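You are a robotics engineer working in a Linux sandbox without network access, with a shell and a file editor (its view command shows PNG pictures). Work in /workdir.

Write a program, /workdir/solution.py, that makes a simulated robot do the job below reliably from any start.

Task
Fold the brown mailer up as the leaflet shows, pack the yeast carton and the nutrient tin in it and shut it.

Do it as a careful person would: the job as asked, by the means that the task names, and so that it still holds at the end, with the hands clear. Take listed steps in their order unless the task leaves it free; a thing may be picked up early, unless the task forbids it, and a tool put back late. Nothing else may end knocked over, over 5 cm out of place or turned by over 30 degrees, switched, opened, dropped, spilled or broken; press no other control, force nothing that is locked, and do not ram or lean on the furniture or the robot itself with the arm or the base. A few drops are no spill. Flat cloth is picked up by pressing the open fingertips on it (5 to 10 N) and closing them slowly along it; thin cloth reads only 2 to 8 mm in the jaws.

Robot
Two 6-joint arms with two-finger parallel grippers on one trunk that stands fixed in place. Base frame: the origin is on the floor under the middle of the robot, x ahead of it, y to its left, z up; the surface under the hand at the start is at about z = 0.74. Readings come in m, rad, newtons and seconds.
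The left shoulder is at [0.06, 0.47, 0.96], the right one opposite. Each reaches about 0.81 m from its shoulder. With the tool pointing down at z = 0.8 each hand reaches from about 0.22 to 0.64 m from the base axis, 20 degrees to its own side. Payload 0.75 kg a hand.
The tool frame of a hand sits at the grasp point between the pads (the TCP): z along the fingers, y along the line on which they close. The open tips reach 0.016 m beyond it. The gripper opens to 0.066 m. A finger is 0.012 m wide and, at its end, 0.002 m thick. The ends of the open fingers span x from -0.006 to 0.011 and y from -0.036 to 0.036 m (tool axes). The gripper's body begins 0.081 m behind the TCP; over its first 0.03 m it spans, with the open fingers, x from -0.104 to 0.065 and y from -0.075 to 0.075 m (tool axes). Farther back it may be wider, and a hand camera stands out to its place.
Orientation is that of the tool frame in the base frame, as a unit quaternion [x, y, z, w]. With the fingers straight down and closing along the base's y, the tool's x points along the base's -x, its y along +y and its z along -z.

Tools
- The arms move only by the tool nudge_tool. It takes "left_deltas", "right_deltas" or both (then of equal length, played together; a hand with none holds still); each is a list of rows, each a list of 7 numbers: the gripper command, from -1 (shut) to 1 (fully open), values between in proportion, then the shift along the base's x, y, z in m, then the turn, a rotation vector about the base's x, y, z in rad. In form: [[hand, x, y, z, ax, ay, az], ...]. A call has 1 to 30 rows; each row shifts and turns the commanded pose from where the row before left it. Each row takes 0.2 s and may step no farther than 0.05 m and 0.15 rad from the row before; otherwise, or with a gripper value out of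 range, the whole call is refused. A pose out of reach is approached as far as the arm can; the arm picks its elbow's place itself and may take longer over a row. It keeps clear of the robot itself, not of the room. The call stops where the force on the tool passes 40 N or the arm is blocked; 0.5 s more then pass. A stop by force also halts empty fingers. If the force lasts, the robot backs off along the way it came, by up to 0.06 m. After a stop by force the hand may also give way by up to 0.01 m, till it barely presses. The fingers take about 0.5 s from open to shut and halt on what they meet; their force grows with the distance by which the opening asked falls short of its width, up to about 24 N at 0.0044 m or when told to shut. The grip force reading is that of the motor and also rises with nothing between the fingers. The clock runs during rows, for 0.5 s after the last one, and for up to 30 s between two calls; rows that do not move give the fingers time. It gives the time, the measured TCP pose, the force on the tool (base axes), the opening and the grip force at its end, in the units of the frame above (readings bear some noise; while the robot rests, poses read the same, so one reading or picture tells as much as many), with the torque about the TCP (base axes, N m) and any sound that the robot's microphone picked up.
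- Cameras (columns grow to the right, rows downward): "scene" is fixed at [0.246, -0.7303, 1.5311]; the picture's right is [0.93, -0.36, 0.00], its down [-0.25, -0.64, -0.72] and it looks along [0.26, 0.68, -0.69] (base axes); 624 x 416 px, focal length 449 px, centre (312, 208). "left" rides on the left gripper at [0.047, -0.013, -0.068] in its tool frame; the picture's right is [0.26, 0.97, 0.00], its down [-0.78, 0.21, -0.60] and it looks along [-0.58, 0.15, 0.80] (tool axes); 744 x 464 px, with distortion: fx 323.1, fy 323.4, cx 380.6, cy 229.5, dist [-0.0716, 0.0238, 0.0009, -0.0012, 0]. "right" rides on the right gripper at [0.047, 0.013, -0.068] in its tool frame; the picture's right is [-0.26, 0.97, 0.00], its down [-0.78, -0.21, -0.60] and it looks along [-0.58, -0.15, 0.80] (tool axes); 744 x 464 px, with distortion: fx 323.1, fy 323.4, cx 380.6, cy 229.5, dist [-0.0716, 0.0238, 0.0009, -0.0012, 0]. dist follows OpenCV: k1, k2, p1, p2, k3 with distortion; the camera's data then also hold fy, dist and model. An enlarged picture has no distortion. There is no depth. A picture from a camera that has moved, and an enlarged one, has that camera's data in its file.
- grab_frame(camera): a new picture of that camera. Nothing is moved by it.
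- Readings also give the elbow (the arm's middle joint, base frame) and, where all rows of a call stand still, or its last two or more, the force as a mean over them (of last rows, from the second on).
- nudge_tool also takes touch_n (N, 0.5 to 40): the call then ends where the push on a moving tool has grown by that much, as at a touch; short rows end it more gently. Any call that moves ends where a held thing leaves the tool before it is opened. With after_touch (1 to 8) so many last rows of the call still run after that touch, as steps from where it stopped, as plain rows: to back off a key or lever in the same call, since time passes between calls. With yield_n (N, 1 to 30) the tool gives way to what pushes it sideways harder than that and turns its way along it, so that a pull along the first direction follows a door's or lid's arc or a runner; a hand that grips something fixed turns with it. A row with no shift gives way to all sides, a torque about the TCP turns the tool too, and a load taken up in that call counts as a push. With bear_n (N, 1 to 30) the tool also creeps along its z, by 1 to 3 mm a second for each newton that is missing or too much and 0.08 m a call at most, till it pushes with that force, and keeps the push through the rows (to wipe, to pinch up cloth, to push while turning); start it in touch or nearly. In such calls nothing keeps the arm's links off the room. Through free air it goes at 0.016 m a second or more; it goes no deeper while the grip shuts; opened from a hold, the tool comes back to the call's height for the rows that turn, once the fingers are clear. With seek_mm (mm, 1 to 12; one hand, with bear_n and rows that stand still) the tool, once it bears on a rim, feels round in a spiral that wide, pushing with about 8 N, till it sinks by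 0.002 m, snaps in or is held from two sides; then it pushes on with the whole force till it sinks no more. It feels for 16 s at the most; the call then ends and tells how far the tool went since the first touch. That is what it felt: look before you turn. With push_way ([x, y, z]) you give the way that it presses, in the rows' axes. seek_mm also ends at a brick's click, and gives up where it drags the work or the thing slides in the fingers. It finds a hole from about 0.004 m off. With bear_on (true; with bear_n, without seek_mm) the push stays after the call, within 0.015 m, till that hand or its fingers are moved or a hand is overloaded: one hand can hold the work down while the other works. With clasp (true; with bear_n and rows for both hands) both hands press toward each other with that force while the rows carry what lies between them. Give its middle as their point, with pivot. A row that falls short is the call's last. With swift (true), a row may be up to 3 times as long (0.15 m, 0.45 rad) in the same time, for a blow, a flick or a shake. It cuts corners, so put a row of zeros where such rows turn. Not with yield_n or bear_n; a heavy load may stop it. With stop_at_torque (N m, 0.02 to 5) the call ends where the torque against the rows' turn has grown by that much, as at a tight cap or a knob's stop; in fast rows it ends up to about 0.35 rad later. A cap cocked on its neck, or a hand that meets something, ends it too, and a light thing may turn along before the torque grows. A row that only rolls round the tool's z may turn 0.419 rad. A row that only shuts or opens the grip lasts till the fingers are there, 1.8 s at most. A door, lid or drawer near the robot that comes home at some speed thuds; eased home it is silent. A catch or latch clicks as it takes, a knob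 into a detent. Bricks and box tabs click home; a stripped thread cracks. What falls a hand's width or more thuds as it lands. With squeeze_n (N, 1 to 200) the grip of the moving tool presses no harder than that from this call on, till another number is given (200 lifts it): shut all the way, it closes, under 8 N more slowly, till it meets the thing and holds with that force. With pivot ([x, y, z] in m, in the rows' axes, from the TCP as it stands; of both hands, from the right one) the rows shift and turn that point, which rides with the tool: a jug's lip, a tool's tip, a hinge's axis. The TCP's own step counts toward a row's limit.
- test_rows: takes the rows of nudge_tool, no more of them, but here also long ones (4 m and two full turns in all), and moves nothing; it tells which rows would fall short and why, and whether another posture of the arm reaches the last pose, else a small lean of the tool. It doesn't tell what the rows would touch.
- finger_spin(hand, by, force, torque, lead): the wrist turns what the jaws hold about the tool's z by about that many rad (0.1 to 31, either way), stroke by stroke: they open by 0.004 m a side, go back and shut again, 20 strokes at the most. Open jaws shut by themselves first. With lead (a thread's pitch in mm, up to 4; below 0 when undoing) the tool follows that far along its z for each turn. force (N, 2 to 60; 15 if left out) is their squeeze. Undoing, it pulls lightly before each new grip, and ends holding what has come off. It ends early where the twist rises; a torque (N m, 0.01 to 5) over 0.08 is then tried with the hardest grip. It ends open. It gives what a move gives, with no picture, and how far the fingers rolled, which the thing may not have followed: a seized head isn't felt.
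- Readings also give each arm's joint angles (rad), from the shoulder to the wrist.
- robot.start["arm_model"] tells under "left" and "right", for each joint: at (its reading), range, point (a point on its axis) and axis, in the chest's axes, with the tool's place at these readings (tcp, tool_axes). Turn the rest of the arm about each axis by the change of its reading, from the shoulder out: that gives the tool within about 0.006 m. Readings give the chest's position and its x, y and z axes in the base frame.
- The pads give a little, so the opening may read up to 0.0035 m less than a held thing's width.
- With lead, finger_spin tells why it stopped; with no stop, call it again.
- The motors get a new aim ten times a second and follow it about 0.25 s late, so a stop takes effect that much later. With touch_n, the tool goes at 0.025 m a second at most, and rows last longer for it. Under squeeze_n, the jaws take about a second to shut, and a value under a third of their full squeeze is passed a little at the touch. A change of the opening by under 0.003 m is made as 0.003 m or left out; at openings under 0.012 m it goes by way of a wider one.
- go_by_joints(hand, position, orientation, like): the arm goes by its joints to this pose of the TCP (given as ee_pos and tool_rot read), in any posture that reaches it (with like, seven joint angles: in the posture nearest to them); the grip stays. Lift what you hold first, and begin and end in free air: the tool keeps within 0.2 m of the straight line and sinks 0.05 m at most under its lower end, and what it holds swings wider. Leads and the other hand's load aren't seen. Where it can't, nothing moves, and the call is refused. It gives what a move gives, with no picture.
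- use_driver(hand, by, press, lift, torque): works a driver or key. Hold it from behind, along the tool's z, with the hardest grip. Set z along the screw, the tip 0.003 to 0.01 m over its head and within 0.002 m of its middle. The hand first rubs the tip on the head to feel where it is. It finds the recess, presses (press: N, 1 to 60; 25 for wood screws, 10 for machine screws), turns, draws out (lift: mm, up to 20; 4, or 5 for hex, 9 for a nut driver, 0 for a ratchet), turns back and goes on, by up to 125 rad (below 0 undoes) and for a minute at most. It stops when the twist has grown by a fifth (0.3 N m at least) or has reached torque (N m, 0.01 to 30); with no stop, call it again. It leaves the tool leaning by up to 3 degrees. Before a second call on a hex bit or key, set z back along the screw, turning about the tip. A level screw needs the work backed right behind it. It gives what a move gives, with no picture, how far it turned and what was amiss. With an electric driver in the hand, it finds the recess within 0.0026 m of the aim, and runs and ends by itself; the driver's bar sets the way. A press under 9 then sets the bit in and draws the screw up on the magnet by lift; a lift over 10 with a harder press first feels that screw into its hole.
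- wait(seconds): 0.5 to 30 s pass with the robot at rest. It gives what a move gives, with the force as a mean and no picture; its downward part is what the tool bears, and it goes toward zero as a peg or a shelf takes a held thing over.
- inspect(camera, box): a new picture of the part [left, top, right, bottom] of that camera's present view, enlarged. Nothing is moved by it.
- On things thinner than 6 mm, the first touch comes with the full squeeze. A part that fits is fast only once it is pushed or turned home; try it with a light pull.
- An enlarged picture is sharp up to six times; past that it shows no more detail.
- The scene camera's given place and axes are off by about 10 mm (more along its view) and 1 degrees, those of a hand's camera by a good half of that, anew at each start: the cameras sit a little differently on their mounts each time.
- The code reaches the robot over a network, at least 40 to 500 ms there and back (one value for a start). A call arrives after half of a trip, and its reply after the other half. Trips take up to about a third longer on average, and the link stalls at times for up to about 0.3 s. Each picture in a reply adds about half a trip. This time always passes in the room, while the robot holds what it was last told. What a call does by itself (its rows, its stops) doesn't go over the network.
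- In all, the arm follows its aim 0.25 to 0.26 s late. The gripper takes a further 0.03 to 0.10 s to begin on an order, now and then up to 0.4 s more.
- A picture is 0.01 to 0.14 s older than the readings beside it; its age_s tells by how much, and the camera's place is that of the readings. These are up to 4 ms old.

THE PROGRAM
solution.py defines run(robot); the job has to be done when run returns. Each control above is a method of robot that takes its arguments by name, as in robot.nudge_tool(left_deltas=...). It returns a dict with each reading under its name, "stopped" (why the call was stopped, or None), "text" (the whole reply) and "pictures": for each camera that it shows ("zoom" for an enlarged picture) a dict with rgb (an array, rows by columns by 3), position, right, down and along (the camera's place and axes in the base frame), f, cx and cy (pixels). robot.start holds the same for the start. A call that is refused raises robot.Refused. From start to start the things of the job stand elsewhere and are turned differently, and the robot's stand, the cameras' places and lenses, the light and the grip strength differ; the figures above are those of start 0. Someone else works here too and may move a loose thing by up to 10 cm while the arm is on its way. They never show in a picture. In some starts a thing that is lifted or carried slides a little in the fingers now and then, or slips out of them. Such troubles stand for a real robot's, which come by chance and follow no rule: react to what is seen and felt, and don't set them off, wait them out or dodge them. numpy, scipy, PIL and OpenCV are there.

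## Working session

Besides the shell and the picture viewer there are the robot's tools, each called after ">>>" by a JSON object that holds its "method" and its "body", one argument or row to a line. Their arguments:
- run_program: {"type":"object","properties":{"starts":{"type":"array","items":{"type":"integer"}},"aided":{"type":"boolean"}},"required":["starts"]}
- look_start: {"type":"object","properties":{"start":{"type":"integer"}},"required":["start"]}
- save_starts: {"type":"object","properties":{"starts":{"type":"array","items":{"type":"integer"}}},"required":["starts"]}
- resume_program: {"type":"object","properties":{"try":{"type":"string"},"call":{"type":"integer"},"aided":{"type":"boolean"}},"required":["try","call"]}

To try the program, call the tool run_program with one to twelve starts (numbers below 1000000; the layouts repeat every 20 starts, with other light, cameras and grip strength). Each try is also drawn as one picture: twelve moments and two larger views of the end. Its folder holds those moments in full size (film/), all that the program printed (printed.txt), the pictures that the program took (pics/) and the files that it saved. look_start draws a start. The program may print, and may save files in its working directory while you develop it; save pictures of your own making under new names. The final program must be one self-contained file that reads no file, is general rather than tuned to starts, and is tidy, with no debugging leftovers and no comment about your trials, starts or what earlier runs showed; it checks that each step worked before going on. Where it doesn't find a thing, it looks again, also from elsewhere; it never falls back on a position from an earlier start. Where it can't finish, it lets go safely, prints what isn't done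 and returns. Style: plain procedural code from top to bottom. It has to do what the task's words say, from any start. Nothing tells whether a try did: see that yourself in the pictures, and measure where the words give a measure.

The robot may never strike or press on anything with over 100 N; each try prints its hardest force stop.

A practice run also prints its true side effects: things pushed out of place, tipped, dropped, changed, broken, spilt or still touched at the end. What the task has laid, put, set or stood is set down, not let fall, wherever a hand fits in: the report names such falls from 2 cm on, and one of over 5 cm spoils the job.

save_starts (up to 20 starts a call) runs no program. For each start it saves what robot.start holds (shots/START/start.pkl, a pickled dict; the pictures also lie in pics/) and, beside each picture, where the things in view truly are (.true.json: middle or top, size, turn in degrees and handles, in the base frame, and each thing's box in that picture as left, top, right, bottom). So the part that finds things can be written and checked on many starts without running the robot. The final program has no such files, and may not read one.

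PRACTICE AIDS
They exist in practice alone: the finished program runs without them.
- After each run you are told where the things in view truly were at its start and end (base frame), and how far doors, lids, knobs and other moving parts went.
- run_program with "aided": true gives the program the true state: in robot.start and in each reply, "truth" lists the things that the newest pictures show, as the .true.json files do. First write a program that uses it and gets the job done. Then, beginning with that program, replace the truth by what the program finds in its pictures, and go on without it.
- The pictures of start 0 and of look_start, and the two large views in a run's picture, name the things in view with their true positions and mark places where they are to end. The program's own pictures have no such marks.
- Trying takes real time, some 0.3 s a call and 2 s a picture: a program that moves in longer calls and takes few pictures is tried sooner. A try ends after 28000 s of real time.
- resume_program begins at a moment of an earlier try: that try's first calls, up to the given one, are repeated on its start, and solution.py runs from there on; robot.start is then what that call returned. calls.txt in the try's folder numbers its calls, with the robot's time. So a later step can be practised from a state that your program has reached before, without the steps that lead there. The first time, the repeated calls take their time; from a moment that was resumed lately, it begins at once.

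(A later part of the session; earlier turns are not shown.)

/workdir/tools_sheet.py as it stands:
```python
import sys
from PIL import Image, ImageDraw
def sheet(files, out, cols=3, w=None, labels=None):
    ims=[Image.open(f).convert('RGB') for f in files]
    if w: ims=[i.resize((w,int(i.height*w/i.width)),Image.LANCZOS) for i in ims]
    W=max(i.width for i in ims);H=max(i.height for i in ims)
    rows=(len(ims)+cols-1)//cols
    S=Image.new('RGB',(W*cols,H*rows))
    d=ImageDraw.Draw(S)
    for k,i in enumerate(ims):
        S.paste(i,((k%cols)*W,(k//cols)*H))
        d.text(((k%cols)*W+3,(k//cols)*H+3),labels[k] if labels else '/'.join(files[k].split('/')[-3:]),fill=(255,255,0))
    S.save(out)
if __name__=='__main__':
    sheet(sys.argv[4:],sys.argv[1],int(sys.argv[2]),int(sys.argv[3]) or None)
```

View /workdir/v/s1.png

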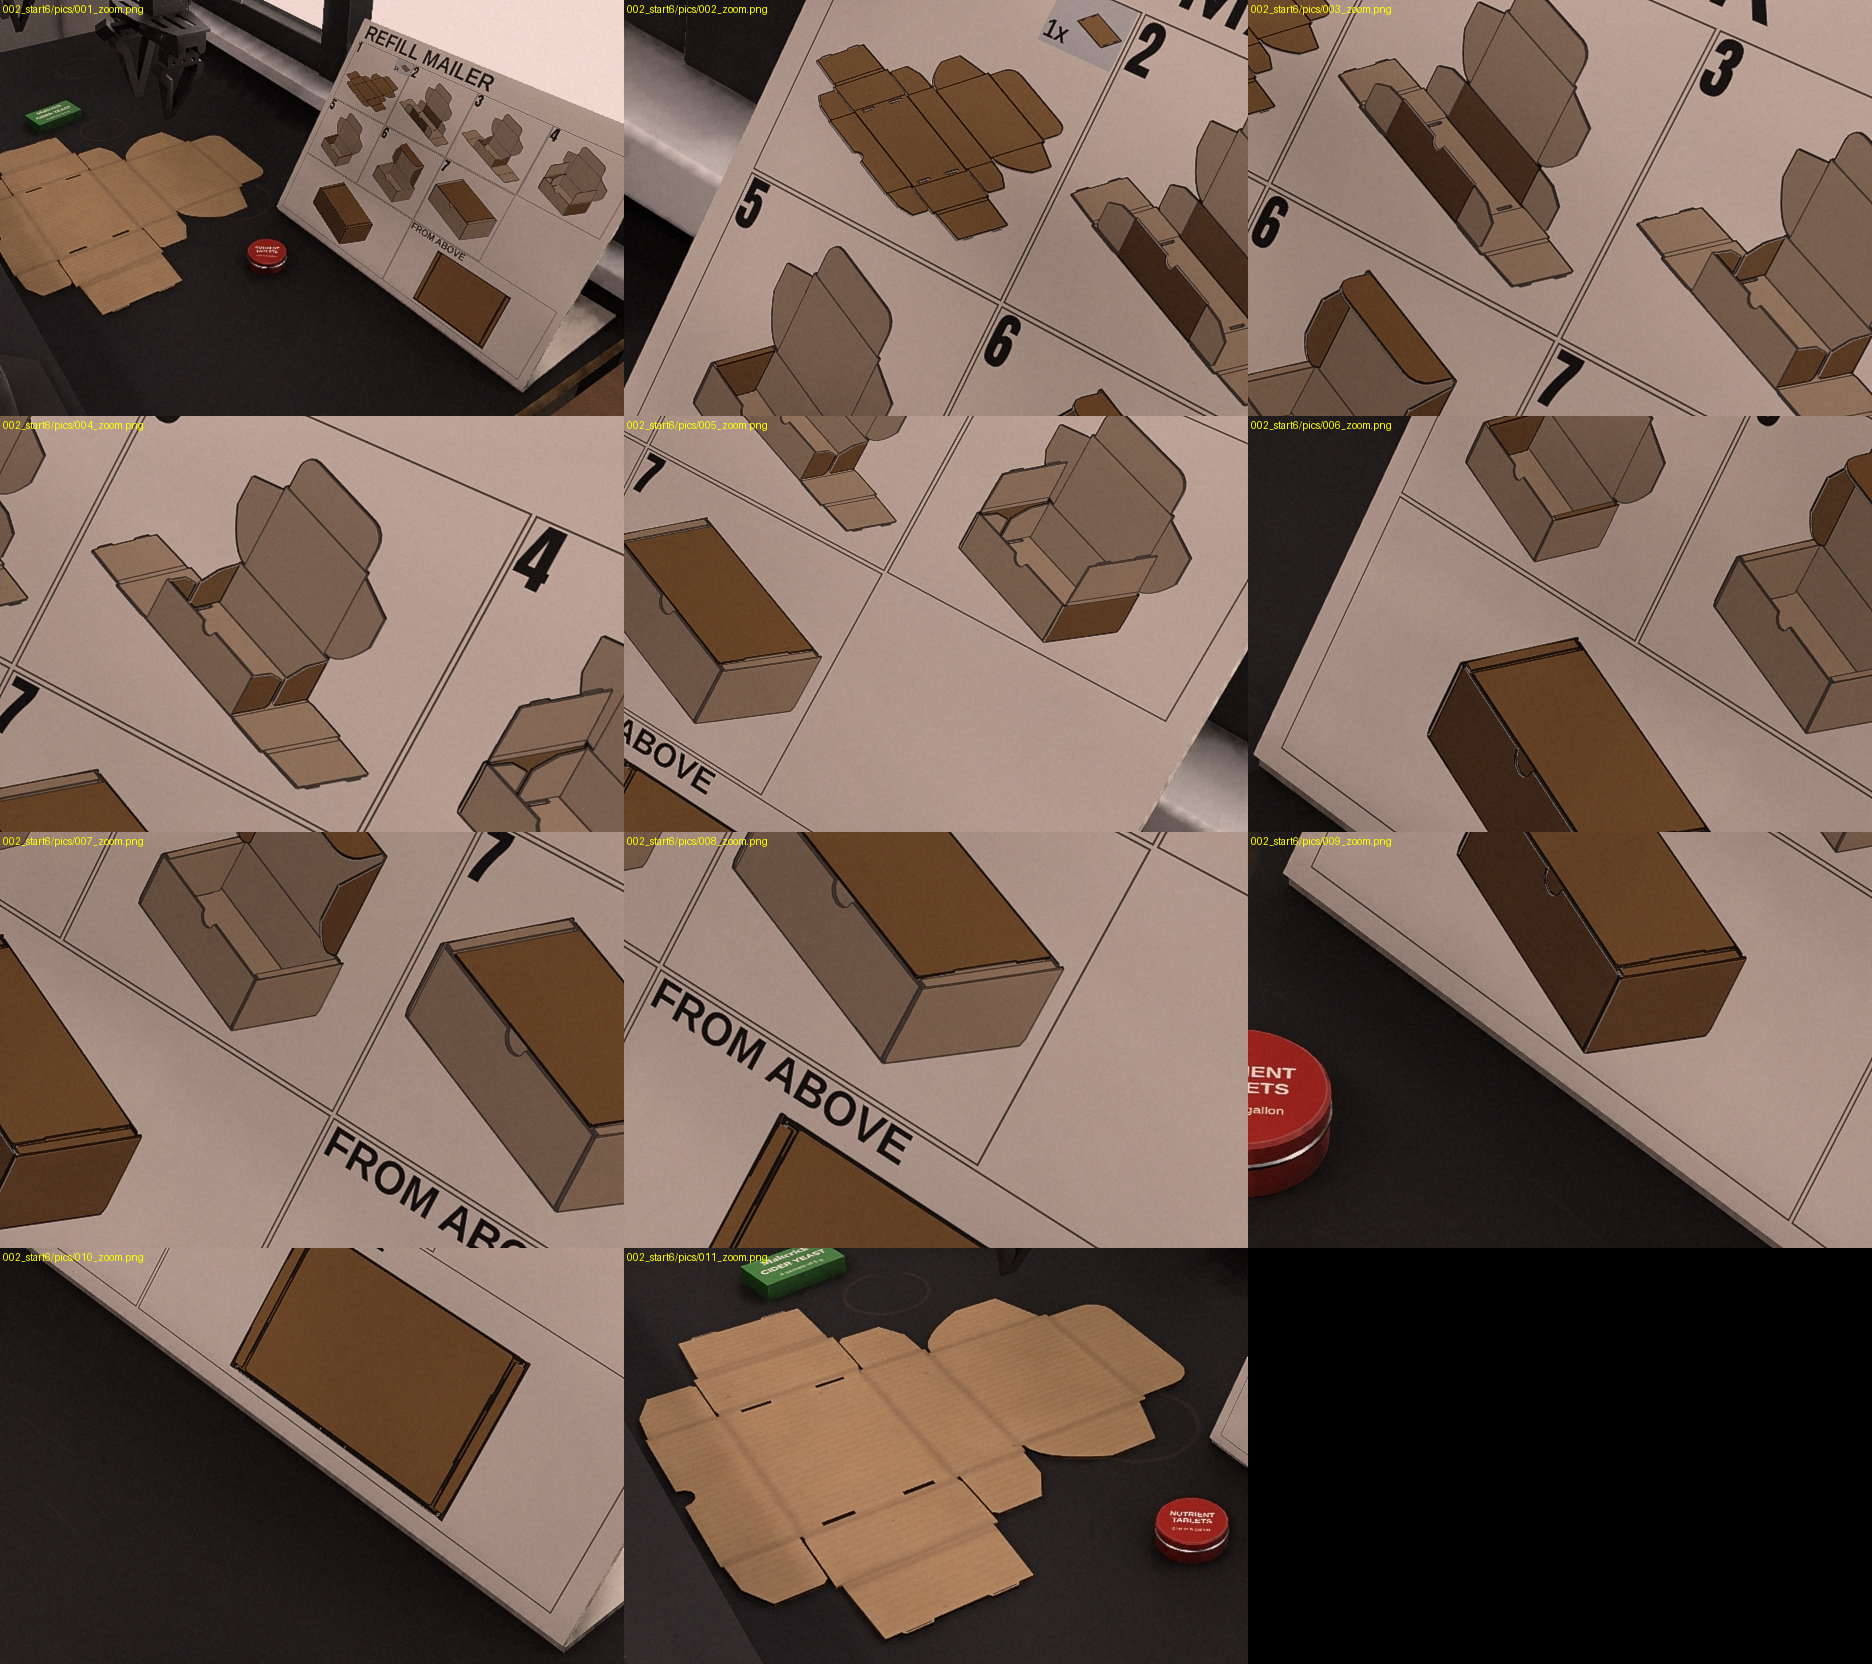

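```bash
cd /workdir; cat runs/002_start6/calls.txt | head -5; python3 - <<'E'
import json,glob,numpy as np,collections
acc=collections.defaultdict(list)
for s in range(20):
    T={}
    for f in glob.glob(f'shots/{s}/pics/*.true.json'):
        for t in json.load(open(f))['things']: T[t['name']]=t
    m=T['brown mailer']
    c=np.array(m['centre'])
    # refine yaw
    l=T.get('brown mailer left inner wall');r=T.get('brown mailer right inner wall')
    yaw=np.radians(m['yaw']+90)
    if l and r:
        d=np.array(l['centre'])-np.array(r['centre']); yaw=np.arctan2(d[1],d[0])-np.pi/2
    R=np.array([[np.cos(yaw),-np.sin(yaw),0],[np.sin(yaw),np.cos(yaw),0],[0,0,1]])
    for n,t in T.items():
        if 'pivot' in t:
            acc[n].append(np.r_[R.T@(np.array(t['centre'])-c),R.T@(np.array(t['pivot'])-c),R.T@np.array(t['axis']), R.T@(np.array(t['handles'][0])-c) if 'handles' in t else [0,0,0], t['shut_open']])
np.set_printoptions(precision=4,suppress=True,linewidth=200)
for n,v in sorted(acc.items()):
    v=np.array(v); print(n[13:].ljust(18),len(v),v.mean(0), v.std(0).max().round(4))
E
python3 tools_sheet.py v/s1.png 4 468 shots/{9,10,11,12,13,14,15,16,17,18,19}/pics/000_scene.png
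```

```text
1 0.1 s inspect
2 0.3 s inspect
3 0.6 s inspect
4 0.8 s inspect
5 1.1 s inspect
back wall          19 [ 0.0924 -0.0002  0.      0.0615 -0.0001  0.     -0.0004 -1.0003  0.      0.      0.      0.     90.      0.    ] 0.0042
front wall         9 [-0.0916  0.      0.     -0.0615 -0.0001  0.      0.0015  1.0013  0.      0.      0.      0.     90.      0.    ] 0.0052
left back ear      19 [ 0.0909  0.1172  0.      0.0929  0.0897  0.      1.0001 -0.0008  0.      0.0868  0.1393  0.     90.      0.    ] 0.0043
left front ear     12 [-0.0907  0.1173  0.     -0.0927  0.0899  0.      1.0008 -0.      0.     -0.0868  0.1392  0.     90.      0.    ] 0.0034
left inner wall    18 [ 0.0002  0.1912  0.      0.0002  0.1611  0.      1.0005  0.      0.      0.0001  0.2133  0.     90.      0.    ] 0.0036
left lid wing      15 [ 0.1838  0.1043  0.      0.181   0.0818  0.      0.9995 -0.0015  0.      0.1969  0.1256  0.     90.      0.    ] 0.0045
left outer wall    19 [ 0.0001  0.124   0.      0.0002  0.0933  0.      1.0004 -0.0005  0.      0.      0.      0.     90.      0.    ] 0.0043
left wall top      19 [ 0.0001  0.1578  0.      0.0002  0.1541  0.      1.0004 -0.0005  0.      0.      0.      0.     90.      0.    ] 0.0043
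lid                9 [ 0.1826 -0.0005  0.      0.1228 -0.0003  0.     -0.0006 -0.9999  0.      0.      0.      0.     90.      0.    ] 0.0044
right back ear     18 [ 0.0907 -0.1174  0.      0.0928 -0.09    0.     -1.0006  0.0003  0.      0.0867 -0.1395  0.     90.      0.    ] 0.004
right front ear    15 [-0.091  -0.1173  0.     -0.093  -0.0899  0.     -1.      0.0009  0.     -0.0871 -0.1394  0.     90.      0.    ] 0.0042
right inner wall   17 [-0.     -0.1913  0.     -0.0001 -0.1611  0.     -1.0004  0.0004  0.     -0.0001 -0.2134  0.     90.      0.    ] 0.0036
right lid wing     10 [ 0.1836 -0.1048  0.      0.1807 -0.0822  0.     -1.      0.0009  0.      0.1965 -0.1261  0.     90.      0.    ] 0.0047
right outer wall   17 [-0.0001 -0.124   0.     -0.     -0.0933  0.     -1.0002  0.0007  0.      0.      0.      0.     90.      0.    ] 0.004
right wall top     18 [-0.0001 -0.158   0.     -0.0001 -0.1543  0.     -1.0001  0.0009  0.      0.      0.      0.     90.      0.    ] 0.0039
tuck flap          4 [ 0.2688 -0.001   0.      0.2424 -0.0009  0.     -0.0022 -0.999   0.      0.288  -0.0009  0.     90.      0.    ] 0.0055
```

View /workdir/v/s1.png

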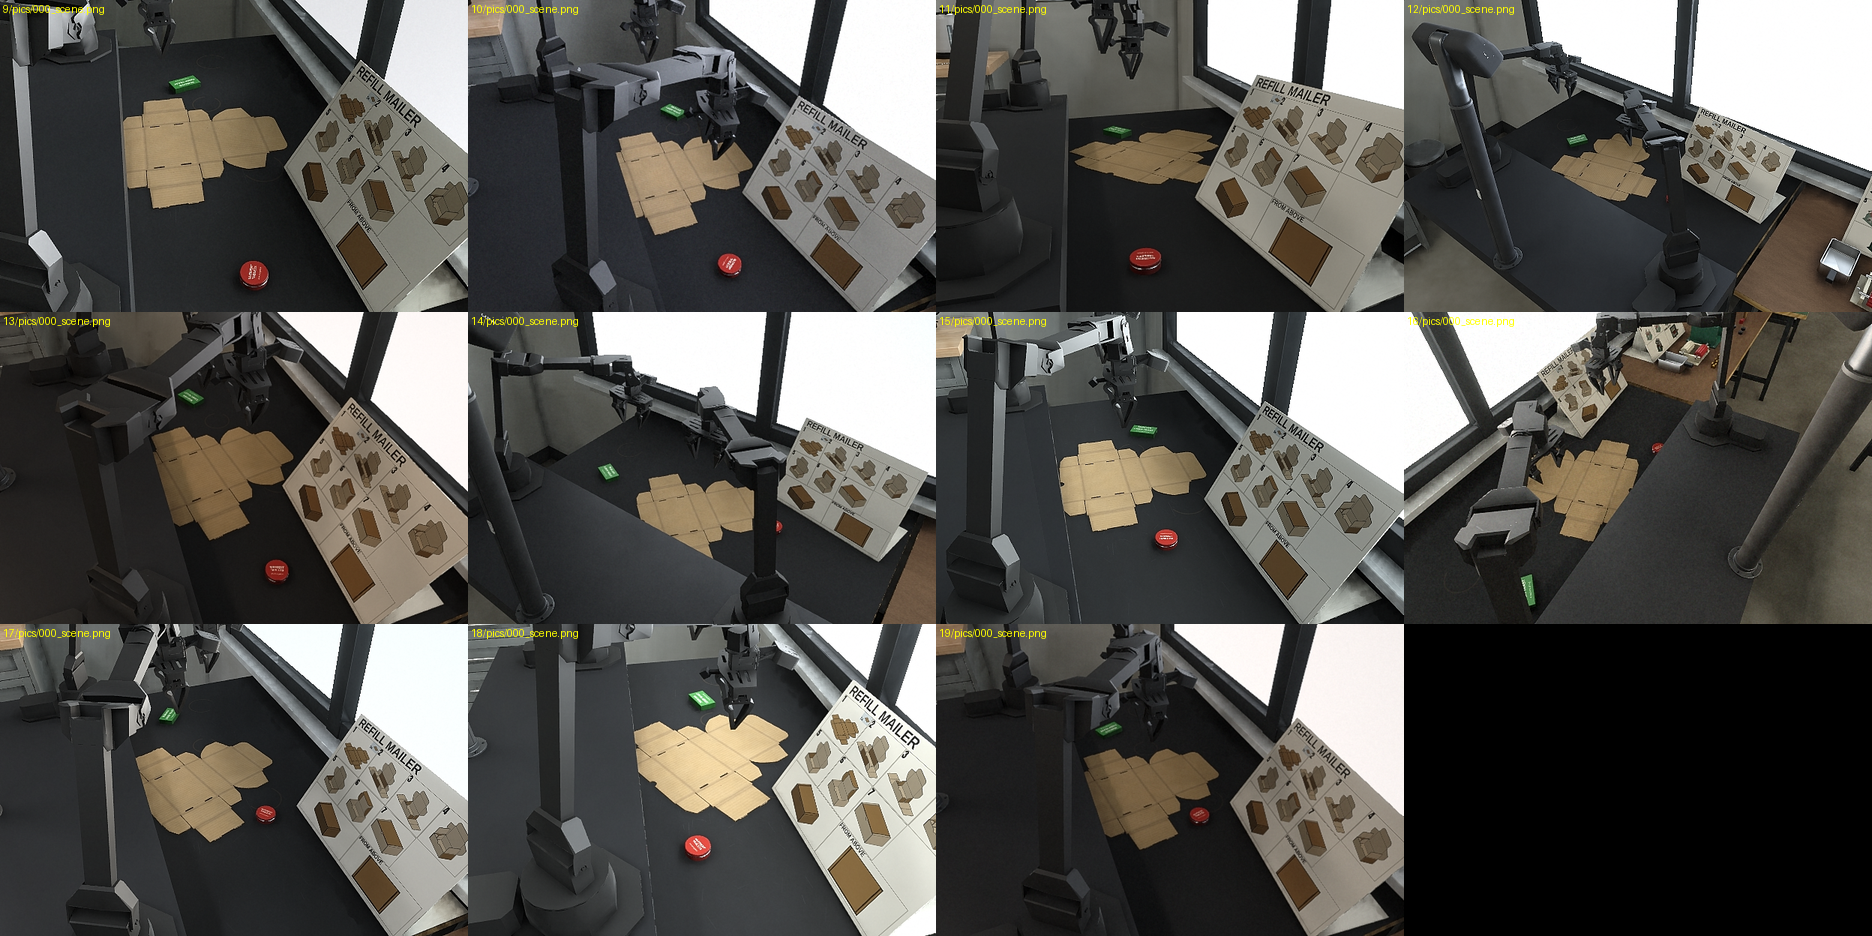

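View /workdir/runs/002_start6/film.png

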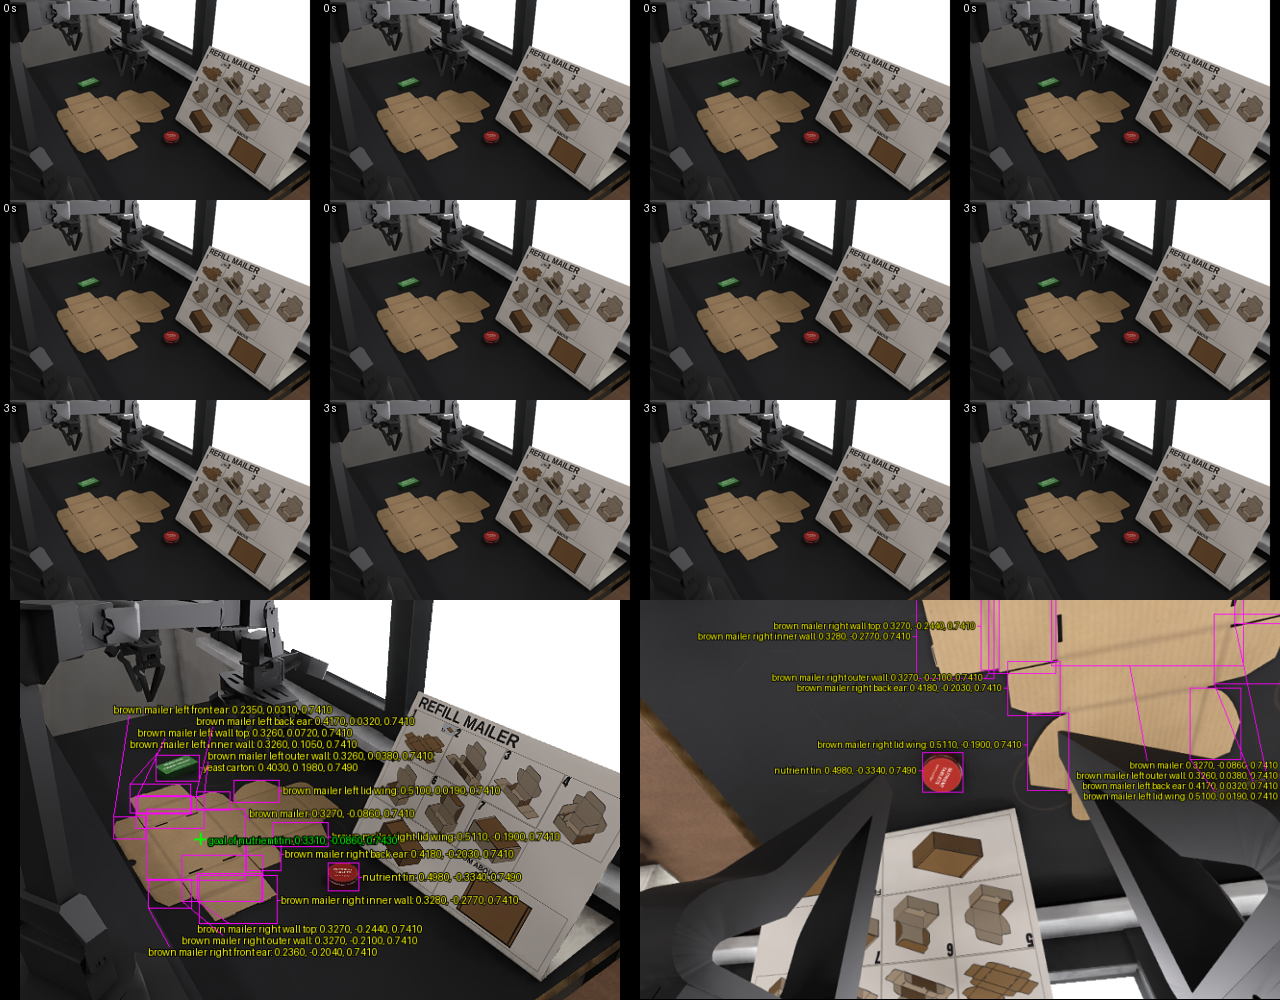

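```bash
cd /workdir; cat > solution.py <<'E'
import numpy as np, json, os, sys, time
def show(r):
    print({k:v for k,v in r.items() if k not in('text','pictures','truth','arm_model')}, list(r.get('pictures',{})))
def run(robot):
    print(os.getcwd(), [m for m in dir(robot) if not m.startswith('_')])
    t=time.time()
    r=robot.nudge_tool(right_deltas=[[-1,0.005,-0.01,-0.02,0,0,0]]*5,left_deltas=[[-1,0,0.01,-0.02,0,0,0]]*5)
    print(r['text']); show(r); print(time.time()-t)
    for i in range(3):
        r=robot.nudge_tool(right_deltas=[[-1,0,0,0,0,0,0]]*2); print(r['right_ee_pos'],r['left_ee_pos'],r['time'],time.time()-t)
    for i in range(6):
        r=robot.nudge_tool(right_deltas=[[-1,0,0,-0.002,0,0,0]]*1); print(r['right_ee_pos'],r['right_force'],r['time'],time.time()-t)
    for i in range(6):
        r=robot.nudge_tool(right_deltas=[[-1,0,0,0.002,0,0,0]]*1); print(r['right_ee_pos'],r['right_force'],r['time'],time.time()-t)
    r=robot.grab_frame(camera='right'); show(r); print(time.time()-t)
    r=robot.grab_frame(camera='left'); print(time.time()-t)
    r=robot.test_rows(right_deltas=[[-1,0.3,0.3,-0.15,0,0,0]]); print(r)
E
```

```text
(no output)
```

>>> {"method": "run_program", "body": {
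  "starts": [15],
  "aided": true
}}

```text
start 15: the program ran to its end; ended at 15 s after 19 calls; force stops 0; side effects: none; picture: runs/003_start15/film.png
truly, at the start (base frame, m): brown mailer middle [0.3, 0.035, 0.741], turned -92.0 degrees; yeast carton middle [0.483, 0.268, 0.749], turned -31.0 degrees; brown mailer inside top [0.304, 0.035, 0.743], turned -92.0 degrees; nutrient tin middle [0.393, -0.273, 0.749], turned 162.0 degrees; brown mailer right back ear middle [0.385, -0.086, 0.741], turned to 0.0 degrees (shut 90.0, open 0.0); brown mailer right outer wall middle [0.294, -0.089, 0.741], turned to 0.0 degrees (shut 90.0, open 0.0); brown mailer right wall top middle [0.293, -0.123, 0.741], turned to 0.0 degrees (shut 90.0, open 0.0); brown mailer right inner wall middle [0.292, -0.156, 0.741], turned to 0.0 degrees (shut 90.0, open 0.0); brown mailer right front ear middle [0.204, -0.079, 0.741], turned to -0.0 degrees (shut 90.0, open 0.0); brown mailer right lid wing middle [0.479, -0.077, 0.741], turned to 0.0 degrees (shut 90.0, open 0.0); brown mailer back wall middle [0.392, 0.031, 0.741], turned to -0.0 degrees (shut 90.0, open 0.0); brown mailer left inner wall middle [0.308, 0.226, 0.741], turned to 0.0 degrees (shut 90.0, open 0.0); brown mailer left wall top middle [0.306, 0.193, 0.741], turned to 0.0 degrees (shut 90.0, open 0.0); brown mailer left outer wall middle [0.305, 0.159, 0.741], turned to 0.0 degrees (shut 90.0, open 0.0); brown mailer left back ear middle [0.395, 0.148, 0.741], turned to 0.0 degrees (shut 90.0, open 0.0); brown mailer lid middle [0.482, 0.027, 0.741], turned to -0.0 degrees (shut 90.0, open 0.0)
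truly, at the end (base frame, m): brown mailer middle [0.3, 0.035, 0.741], turned -92.0 degrees; yeast carton middle [0.483, 0.268, 0.749], turned -31.0 degrees; brown mailer inside top [0.304, 0.035, 0.743], turned -92.0 degrees; nutrient tin middle [0.393, -0.273, 0.749], turned 162.0 degrees; brown mailer right inner wall middle [0.292, -0.156, 0.741], turned to 0.0 degrees (shut 90.0, open 0.0); brown mailer right back ear middle [0.385, -0.086, 0.741], turned to 0.0 degrees (shut 90.0, open 0.0); brown mailer right wall top middle [0.293, -0.123, 0.741], turned to 0.0 degrees (shut 90.0, open 0.0); brown mailer right outer wall middle [0.294, -0.089, 0.741], turned to 0.0 degrees (shut 90.0, open 0.0); brown mailer right lid wing middle [0.479, -0.077, 0.741], turned to 0.0 degrees (shut 90.0, open 0.0); brown mailer left inner wall middle [0.308, 0.226, 0.741], turned to 0.0 degrees (shut 90.0, open 0.0); brown mailer left wall top middle [0.306, 0.193, 0.741], turned to 0.0 degrees (shut 90.0, open 0.0); brown mailer right front ear middle [0.204, -0.079, 0.741], turned to -0.0 degrees (shut 90.0, open 0.0); brown mailer left outer wall middle [0.305, 0.159, 0.741], turned to 0.0 degrees (shut 90.0, open 0.0); brown mailer left back ear middle [0.395, 0.148, 0.741], turned to 0.0 degrees (shut 90.0, open 0.0); brown mailer back wall middle [0.392, 0.031, 0.741], turned to -0.0 degrees (shut 90.0, open 0.0); brown mailer lid middle [0.482, 0.027, 0.741], turned to -0.0 degrees (shut 90.0, open 0.0)
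truly, parts that move: brown mailer right back ear turns from 90 (shut) to 0 (open) degrees: 0 at the start, 0 to 0 on the way, 0 at the end; brown mailer right outer wall turns from 90 (shut) to 0 (open) degrees: 0 at the start, 0 to 0 on the way, 0 at the end; brown mailer right wall top turns from 90 (shut) to 0 (open) degrees: 0 at the start, 0 to 0 on the way, 0 at the end; brown mailer right inner wall turns from 90 (shut) to 0 (open) degrees: 0 at the start, 0 to 0 on the way, 0 at the end; brown mailer right front ear turns from 90 (shut) to 0 (open) degrees: -0 at the start, -0 to -0 on the way, -0 at the end; brown mailer right lid wing turns from 90 (shut) to 0 (open) degrees: 0 at the start, 0 to 0 on the way, 0 at the end; brown mailer back wall turns from 90 (shut) to 0 (open) degrees: -0 at the start, -0 to -0 on the way, -0 at the end; brown mailer left inner wall turns from 90 (shut) to 0 (open) degrees: 0 at the start, 0 to 0 on the way, 0 at the end
'brown mailer right inner wall', 'centre': [0.292, -0.156, 0.741], 'handles': [[0.291, -0.178, 0.741]], 'moves': 'turns', 'axis': [-1.0, 0.04, 0.0], 'pivot': [0.293, -0.126, 0.741], 'now': 0.0, 'shut_open': [90.0, 0.0]}, {'name': 'brown mailer right back ear', 'centre': [0.385, -0.086, 0.741], 'handles': [[0.38, -0.108, 0.741]], 'moves': 'turns', 'axis': [-1.0, 0.04, 0.0], 'pivot': [0.388, -0.059, 0.741], 'now': 0.0, 'shut_open': [90.0, 0.0]}, {'name': 'brown mailer right wall top', 'centre': [0.293, -0.123, 0.741], 'moves': 'turns', 'axis': [-1.0, 0.04, 0.0], 'pivot': [0.293, -0.119, 0.741], 'now': 0.0, 'shut_open': [90.0, 0.0]}, {'name': 'brown mailer right outer wall', 'centre': [0.294, -0.089, 0.741], 'moves': 'turns', 'axis': [-1.0, 0.04, 0.0], 'pivot': [0.296, -0.058, 0.741], 'now': 0.0, 'shut_open':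 [90.0, 0.0]}, {'name': 'brown mailer right lid wing', 'centre': [0.479, -0.077, 0.741], 'handles': [[0.491, -0.099, 0.741]], 'moves': 'turns', 'axis': [-1.0, 0.04, 0.0], 'pivot': [0.477, -0.055, 0.741], 'now': 0.0, 'shut_open': [90.0, 0.0]}, {'name': 'brown mailer left inner wall', 'centre': [0.308, 0.226, 0.741], 'handles': [[0.308, 0.248, 0.741]], 'moves': 'turns', 'axis': [1.0, -0.04, 0.0], 'pivot': [0.306, 0.196, 0.741], 'now': 0.0, 'shut_open': [90.0, 0.0]}, {'name': 'brown mailer left wall top', 'centre': [0.306, 0.193, 0.741], 'moves': 'turns', 'axis': [1.0, -0.04, 0.0], 'pivot': [0.306, 0.189, 0.741], 'now': 0.0, 'shut_open': [90.0, 0.0]}, {'name': 'brown mailer right front ear', 'centre': [0.204, -0.079, 0.741], 'handles': [[0.207, -0.101, 0.741]], 'moves': 'turns', 'axis': [-1.0, 0.04, 0.0], 'pivot': [0.203, -0.051, 0.741], 'now': -0.0, 'shut_open': [90.0, 0.0]}, {'name': 'brown mailer left outer wall', 'centre': [0.305, 0.159, 0.741], 'moves': 'turns', 'axis': [1.0, -0.04, 0.0], 'pivot': [0.303, 0.128, 0.741], 'now': 0.0, 'shut_open': [90.0, 0.0]}, {'name': 'brown mailer left back ear', 'centre': [0.395, 0.148, 0.741], 'handles': [[0.392, 0.171, 0.741]], 'moves': 'turns', 'axis': [1.0, -0.04, 0.0], 'pivot': [0.396, 0.121, 0.741], 'now': 0.0, 'shut_open': [90.0, 0.0]}, {'name': 'brown mailer back wall', 'centre': [0.392, 0.031, 0.741], 'moves': 'turns', 'axis': [-0.04, -1.0, 0.0], 'pivot': [0.361, 0.032, 0.741], 'now': -0.0, 'shut_open': [90.0, 0.0]}, {'name': 'brown mailer lid', 'centre': [0.482, 0.027, 0.741], 'moves': 'turns', 'axis': [-0.04, -1.0, 0.0], 'pivot': [0.422, 0.03, 0.741], 'now': -0.0, 'shut_open': [90.0, 0.0]}], 'pictures': {}}
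```

```bash
cd /workdir; cat runs/003*/printed.txt; ls runs/003*/pics
```

```text
/workdir/runs/003_start15 ['Refused', 'start']
time: 1.7
left_ee_pos: [0.3529, 0.271, 0.9424]
left_tool_rot: [0.001, 1.0, 0.009, -0.012]
left_force: [11.9, -8.9, 0.3]
left_moment: [0.2, 0.15, 0.02]
left_finger_gap: 0.0
left_finger_force: 26.2
left_joint angles: [0.597, 0.075, 0.0, 1.88, 0.0, 1.216, 0.593]
left_elbow: [0.1281, 0.4239, 1.255]
right_ee_pos: [0.3633, -0.1521, 0.8985]
right_tool_rot: [-0.001, 1.0, -0.007, -0.006]
right_force: [7.0, 8.2, 1.6]
right_moment: [-0.24, 0.17, -0.01]
right_finger_gap: 0.0
right_finger_force: 25.7
right_joint angles: [0.81, 0.382, 0.0, 1.592, 0.0, 1.187, 0.808]
right_elbow: [0.1751, -0.349, 1.216]
left joints allow a turn about the tool's z of: [3.665, -2.443]
right joints allow a turn about the tool's z of: [2.269, -3.84]
chest position: [-0.0001, -0.0002, 0.9599]
chest axes: [[1.0, 0.0, 0.0], [0.0, 1.0, 0.0], [0.0, 0.0, 1.0]]
{'stopped': None, 'time': 1.7, 'left_ee_pos': [0.3529, 0.271, 0.9424], 'left_tool_rot': [0.001, 1.0, 0.009, -0.012], 'left_force': [11.9, -8.9, 0.3], 'left_moment': [0.2, 0.15, 0.02], 'left_finger_gap': 0.0, 'left_finger_force': 26.2, 'left_joint angles': [0.597, 0.075, 0.0, 1.88, 0.0, 1.216, 0.593], 'left_elbow': [0.1281, 0.4239, 1.255], 'right_ee_pos': [0.3633, -0.1521, 0.8985], 'right_tool_rot': [-0.001, 1.0, -0.007, -0.006], 'right_force': [7.0, 8.2, 1.6], 'right_moment': [-0.24, 0.17, -0.01], 'right_finger_gap': 0.0, 'right_finger_force': 25.7, 'right_joint angles': [0.81, 0.382, 0.0, 1.592, 0.0, 1.187, 0.808], 'right_elbow': [0.1751, -0.349, 1.216], "left joints allow a turn about the tool's z of": [3.665, -2.443], "right joints allow a turn about the tool's z of": [2.269, -3.84], 'chest position': [-0.0001, -0.0002, 0.9599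], 'chest axes': [[1.0, 0.0, 0.0], [0.0, 1.0, 0.0], [0.0, 0.0, 1.0]]} []
0.9581820964813232
[0.3631, -0.1524, 0.8976] [0.3527, 0.2714, 0.942] 2.7 1.4847471714019775
[0.3631, -0.1524, 0.8976] [0.3527, 0.2714, 0.942] 3.7 1.9978246688842773
[0.3631, -0.1524, 0.8976] [0.3527, 0.2714, 0.942] 4.8 2.500410556793213
[0.3634, -0.152, 0.8971] [6.5, 7.8, 2.3] 5.6 2.9214653968811035
[0.3639, -0.1516, 0.897] [6.1, 7.5, 3.2] 6.4 3.494335889816284
[0.3643, -0.1511, 0.8961] [4.6, 5.2, 3.6] 7.2 3.9484193325042725
[0.3642, -0.1513, 0.8953] [3.8, 5.7, 3.2] 8.0 4.389904499053955
[0.3643, -0.1511, 0.8946] [4.8, 4.4, 4.1] 8.8 4.83717942237854
[0.3644, -0.1511, 0.8934] [2.8, 3.7, 3.8] 9.7 5.305898666381836
[0.3644, -0.1511, 0.8934] [0.6, 0.3, 1.3] 10.5 5.7782251834869385
[0.364, -0.1515, 0.8934] [-2.8, -1.8, -1.1] 11.3 6.224857568740845
[0.3631, -0.1524, 0.8934] [-5.7, -5.2, -2.5] 12.1 6.759426832199097
[0.3623, -0.1531, 0.8934] [-7.1, -5.9, -3.6] 12.9 7.20526909828186
[0.3619, -0.1535, 0.8939] [-5.8, -6.1, -4.2] 13.7 7.6354639530181885
[0.3612, -0.1543, 0.8942] [-4.7, -4.7, -5.1] 14.6 8.07784390449524
{'stopped': None, 'taken': ''} ['right']
8.767834901809692
9.374943971633911
{'stopped': None, 'text': 'right hand would fall short: row 1 (row 1: joint 2 at its end (1 is at the shoulder); short by 0.281 m and 0.0 rad; no clear posture reaches the last pose from here)', 'right hand would fall short': 'row 1 (row 1: joint 2 at its end (1 is at the shoulder); short by 0.281 m and 0.0 rad; no clear posture reaches the last pose from here)', 'truth': [{'name': 'brown mailer', 'centre': [0.3, 0.035, 0.741], 'size': [0.186, 0.123, 0.003], 'yaw': -92.0, 'tilt': 0, 'foot_top_z': [0.74, 0.743]}, {'name': 'yeast carton', 'centre': [0.483, 0.268, 0.749], 'size': [0.085, 0.05, 0.018], 'yaw': -31.0, 'tilt':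 0, 'foot_top_z': [0.74, 0.758]}, {'name': 'brown mailer inside', 'top': [0.304, 0.035, 0.743], 'size': [0.142, 0.096], 'yaw': -92.0}, {'name': 'nutrient tin', 'centre': [0.393, -0.273, 0.749], 'size': [0.052, 0.052, 0.019], 'yaw': 162.0, 'tilt': 0, 'foot_top_z': [0.74, 0.759]}, {'name': 'brown mailer right inner wall', 'centre': [0.292, -0.156, 0.741], 'handles': [[0.291, -0.178, 0.741]], 'moves': 'turns', 'axis': [-1.0, 0.04, 0.0], 'pivot': [0.293, -0.126, 0.741], 'now': 0.0, 'shut_open': [90.0, 0.0]}, {'name': 'brown mailer right back ear', 'centre': [0.385, -0.086, 0.741], 'handles': [[0.38, -0.108, 0.741]], 'moves': 'turns', 'axis': [-1.0, 0.04, 0.0], 'pivot': [0.388, -0.059, 0.741], 'now': 0.0, 'shut_open': [90.0, 0.0]}, {'name': 'brown mailer right wall top', 'centre': [0.293, -0.123, 0.741], 'moves': 'turns', 'axis': [-1.0, 0.04, 0.0], 'pivot': [0.293, -0.119, 0.741], 'now': 0.0, 'shut_open': [90.0, 0.0]}, {'name': 'brown mailer right outer wall', 'centre': [0.294, -0.089, 0.741], 'moves': 'turns', 'axis': [-1.0, 0.04, 0.0], 'pivot': [0.296, -0.058, 0.741], 'now': 0.0, 'shut_open': [90.0, 0.0]}, {'name': 'brown mailer right lid wing', 'centre': [0.479, -0.077, 0.741], 'handles': [[0.491, -0.099, 0.741]], 'moves': 'turns', 'axis': [-1.0, 0.04, 0.0], 'pivot': [0.477, -0.055, 0.741], 'now': 0.0, 'shut_open': [90.0, 0.0]}, {'name': 'brown mailer left inner wall', 'centre': [0.308, 0.226, 0.741], 'handles': [[0.308, 0.248, 0.741]], 'moves': 'turns', 'axis': [1.0, -0.04, 0.0], 'pivot': [0.306, 0.196, 0.741], 'now': 0.0, 'shut_open': [90.0, 0.0]}, {'name': 'brown mailer left wall top', 'centre': [0.306, 0.193, 0.741], 'moves': 'turns', 'axis': [1.0, -0.04, 0.0], 'pivot': [0.306, 0.189, 0.741], 'now': 0.0, 'shut_open': [90.0, 0.0]}, {'name': 'brown mailer right front ear',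 'centre': [0.204, -0.079, 0.741], 'handles': [[0.207, -0.101, 0.741]], 'moves': 'turns', 'axis': [-1.0, 0.04, 0.0], 'pivot': [0.203, -0.051, 0.741], 'now': -0.0, 'shut_open': [90.0, 0.0]}, {'name': 'brown mailer left outer wall', 'centre': [0.305, 0.159, 0.741], 'moves': 'turns', 'axis': [1.0, -0.04, 0.0], 'pivot': [0.303, 0.128, 0.741], 'now': 0.0, 'shut_open': [90.0, 0.0]}, {'name': 'brown mailer left back ear', 'centre': [0.395, 0.148, 0.741], 'handles': [[0.392, 0.171, 0.741]], 'moves': 'turns', 'axis': [1.0, -0.04, 0.0], 'pivot': [0.396, 0.121, 0.741], 'now': 0.0, 'shut_open': [90.0, 0.0]}, {'name': 'brown mailer back wall', 'centre': [0.392, 0.031, 0.741], 'moves': 'turns', 'axis': [-0.04, -1.0, 0.0], 'pivot': [0.361, 0.032, 0.741], 'now': -0.0, 'shut_open': [90.0, 0.0]}, {'name': 'brown mailer lid', 'centre': [0.482, 0.027, 0.741], 'moves': 'turns', 'axis': [-0.04, -1.0, 0.0], 'pivot': [0.422, 0.03, 0.741], 'now': -0.0, 'shut_open': [90.0, 0.0]}], 'pictures': {}}
000_left.json
000_left.png
000_right.json
000_right.png
000_scene.json
000_scene.png
019_right.json
019_right.png
020_left.json
020_left.png
```

```bash
cd /workdir; python3 tools_sheet.py v/s1.png 2 0 runs/003*/pics/0{19,20}*.png runs/003*/pics/000_{left,right}.png; ls runs/003*/film; cat runs/003*/pics/019_right.json; python3 -c "
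from PIL import Image; import glob
for f in sorted(glob.glob('runs/003*/film/*'))[:20]:
    try: print(f, Image.open(f).size)
    except Exception as e: print(f)
"; which gcc g++ cc; python3 -c "import numba" ; python3 -c "import matplotlib; print('mpl')"
```

```text
00_0s.png
01_0s.png
02_6s.png
03_6s.png
04_6s.png
05_6s.png
06_11s.png
07_11s.png
08_11s.png
09_11s.png
10_15s.png
11_15s.png
{"position": [0.3163, -0.1416, 0.9628], "right": [0.2543, 0.9669, -0.022], "down": [0.7864, -0.1935, 0.5865], "along": [0.5629, -0.1664, -0.8096], "f": 323.1, "cx": 380.6, "cy": 229.5, "fy": 323.4, "dist": [-0.0716, 0.0238, 0.0009, -0.0012, 0], "model": "radial", "age_s": 0.034}runs/003_start15/film/00_0s.png (640, 400)
runs/003_start15/film/01_0s.png (640, 400)
runs/003_start15/film/02_6s.png (640, 400)
runs/003_start15/film/03_6s.png (640, 400)
runs/003_start15/film/04_6s.png (640, 400)
runs/003_start15/film/05_6s.png (640, 400)
runs/003_start15/film/06_11s.png (640, 400)
runs/003_start15/film/07_11s.png (640, 400)
runs/003_start15/film/08_11s.png (640, 400)
runs/003_start15/film/09_11s.png (640, 400)
runs/003_start15/film/10_15s.png (640, 400)
runs/003_start15/film/11_15s.png (640, 400)which: no gcc in (/usr/local/sbin:/usr/local/bin:/usr/sbin:/usr/bin:/sbin:/bin)
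which: no g++ in (/usr/local/sbin:/usr/local/bin:/usr/sbin:/usr/bin:/sbin:/bin)
which: no cc in (/usr/local/sbin:/usr/local/bin:/usr/sbin:/usr/bin:/sbin:/bin)
Traceback (most recent call last):
  File "<string>", line 1, in <module>
    import numba
ModuleNotFoundError: No module named 'numba'
Traceback (most recent call last):
  File "<string>", line 1, in <module>
    import matplotlib; print('mpl')
    ^^^^^^^^^^^^^^^^^
ModuleNotFoundError: No module named 'matplotlib'
```

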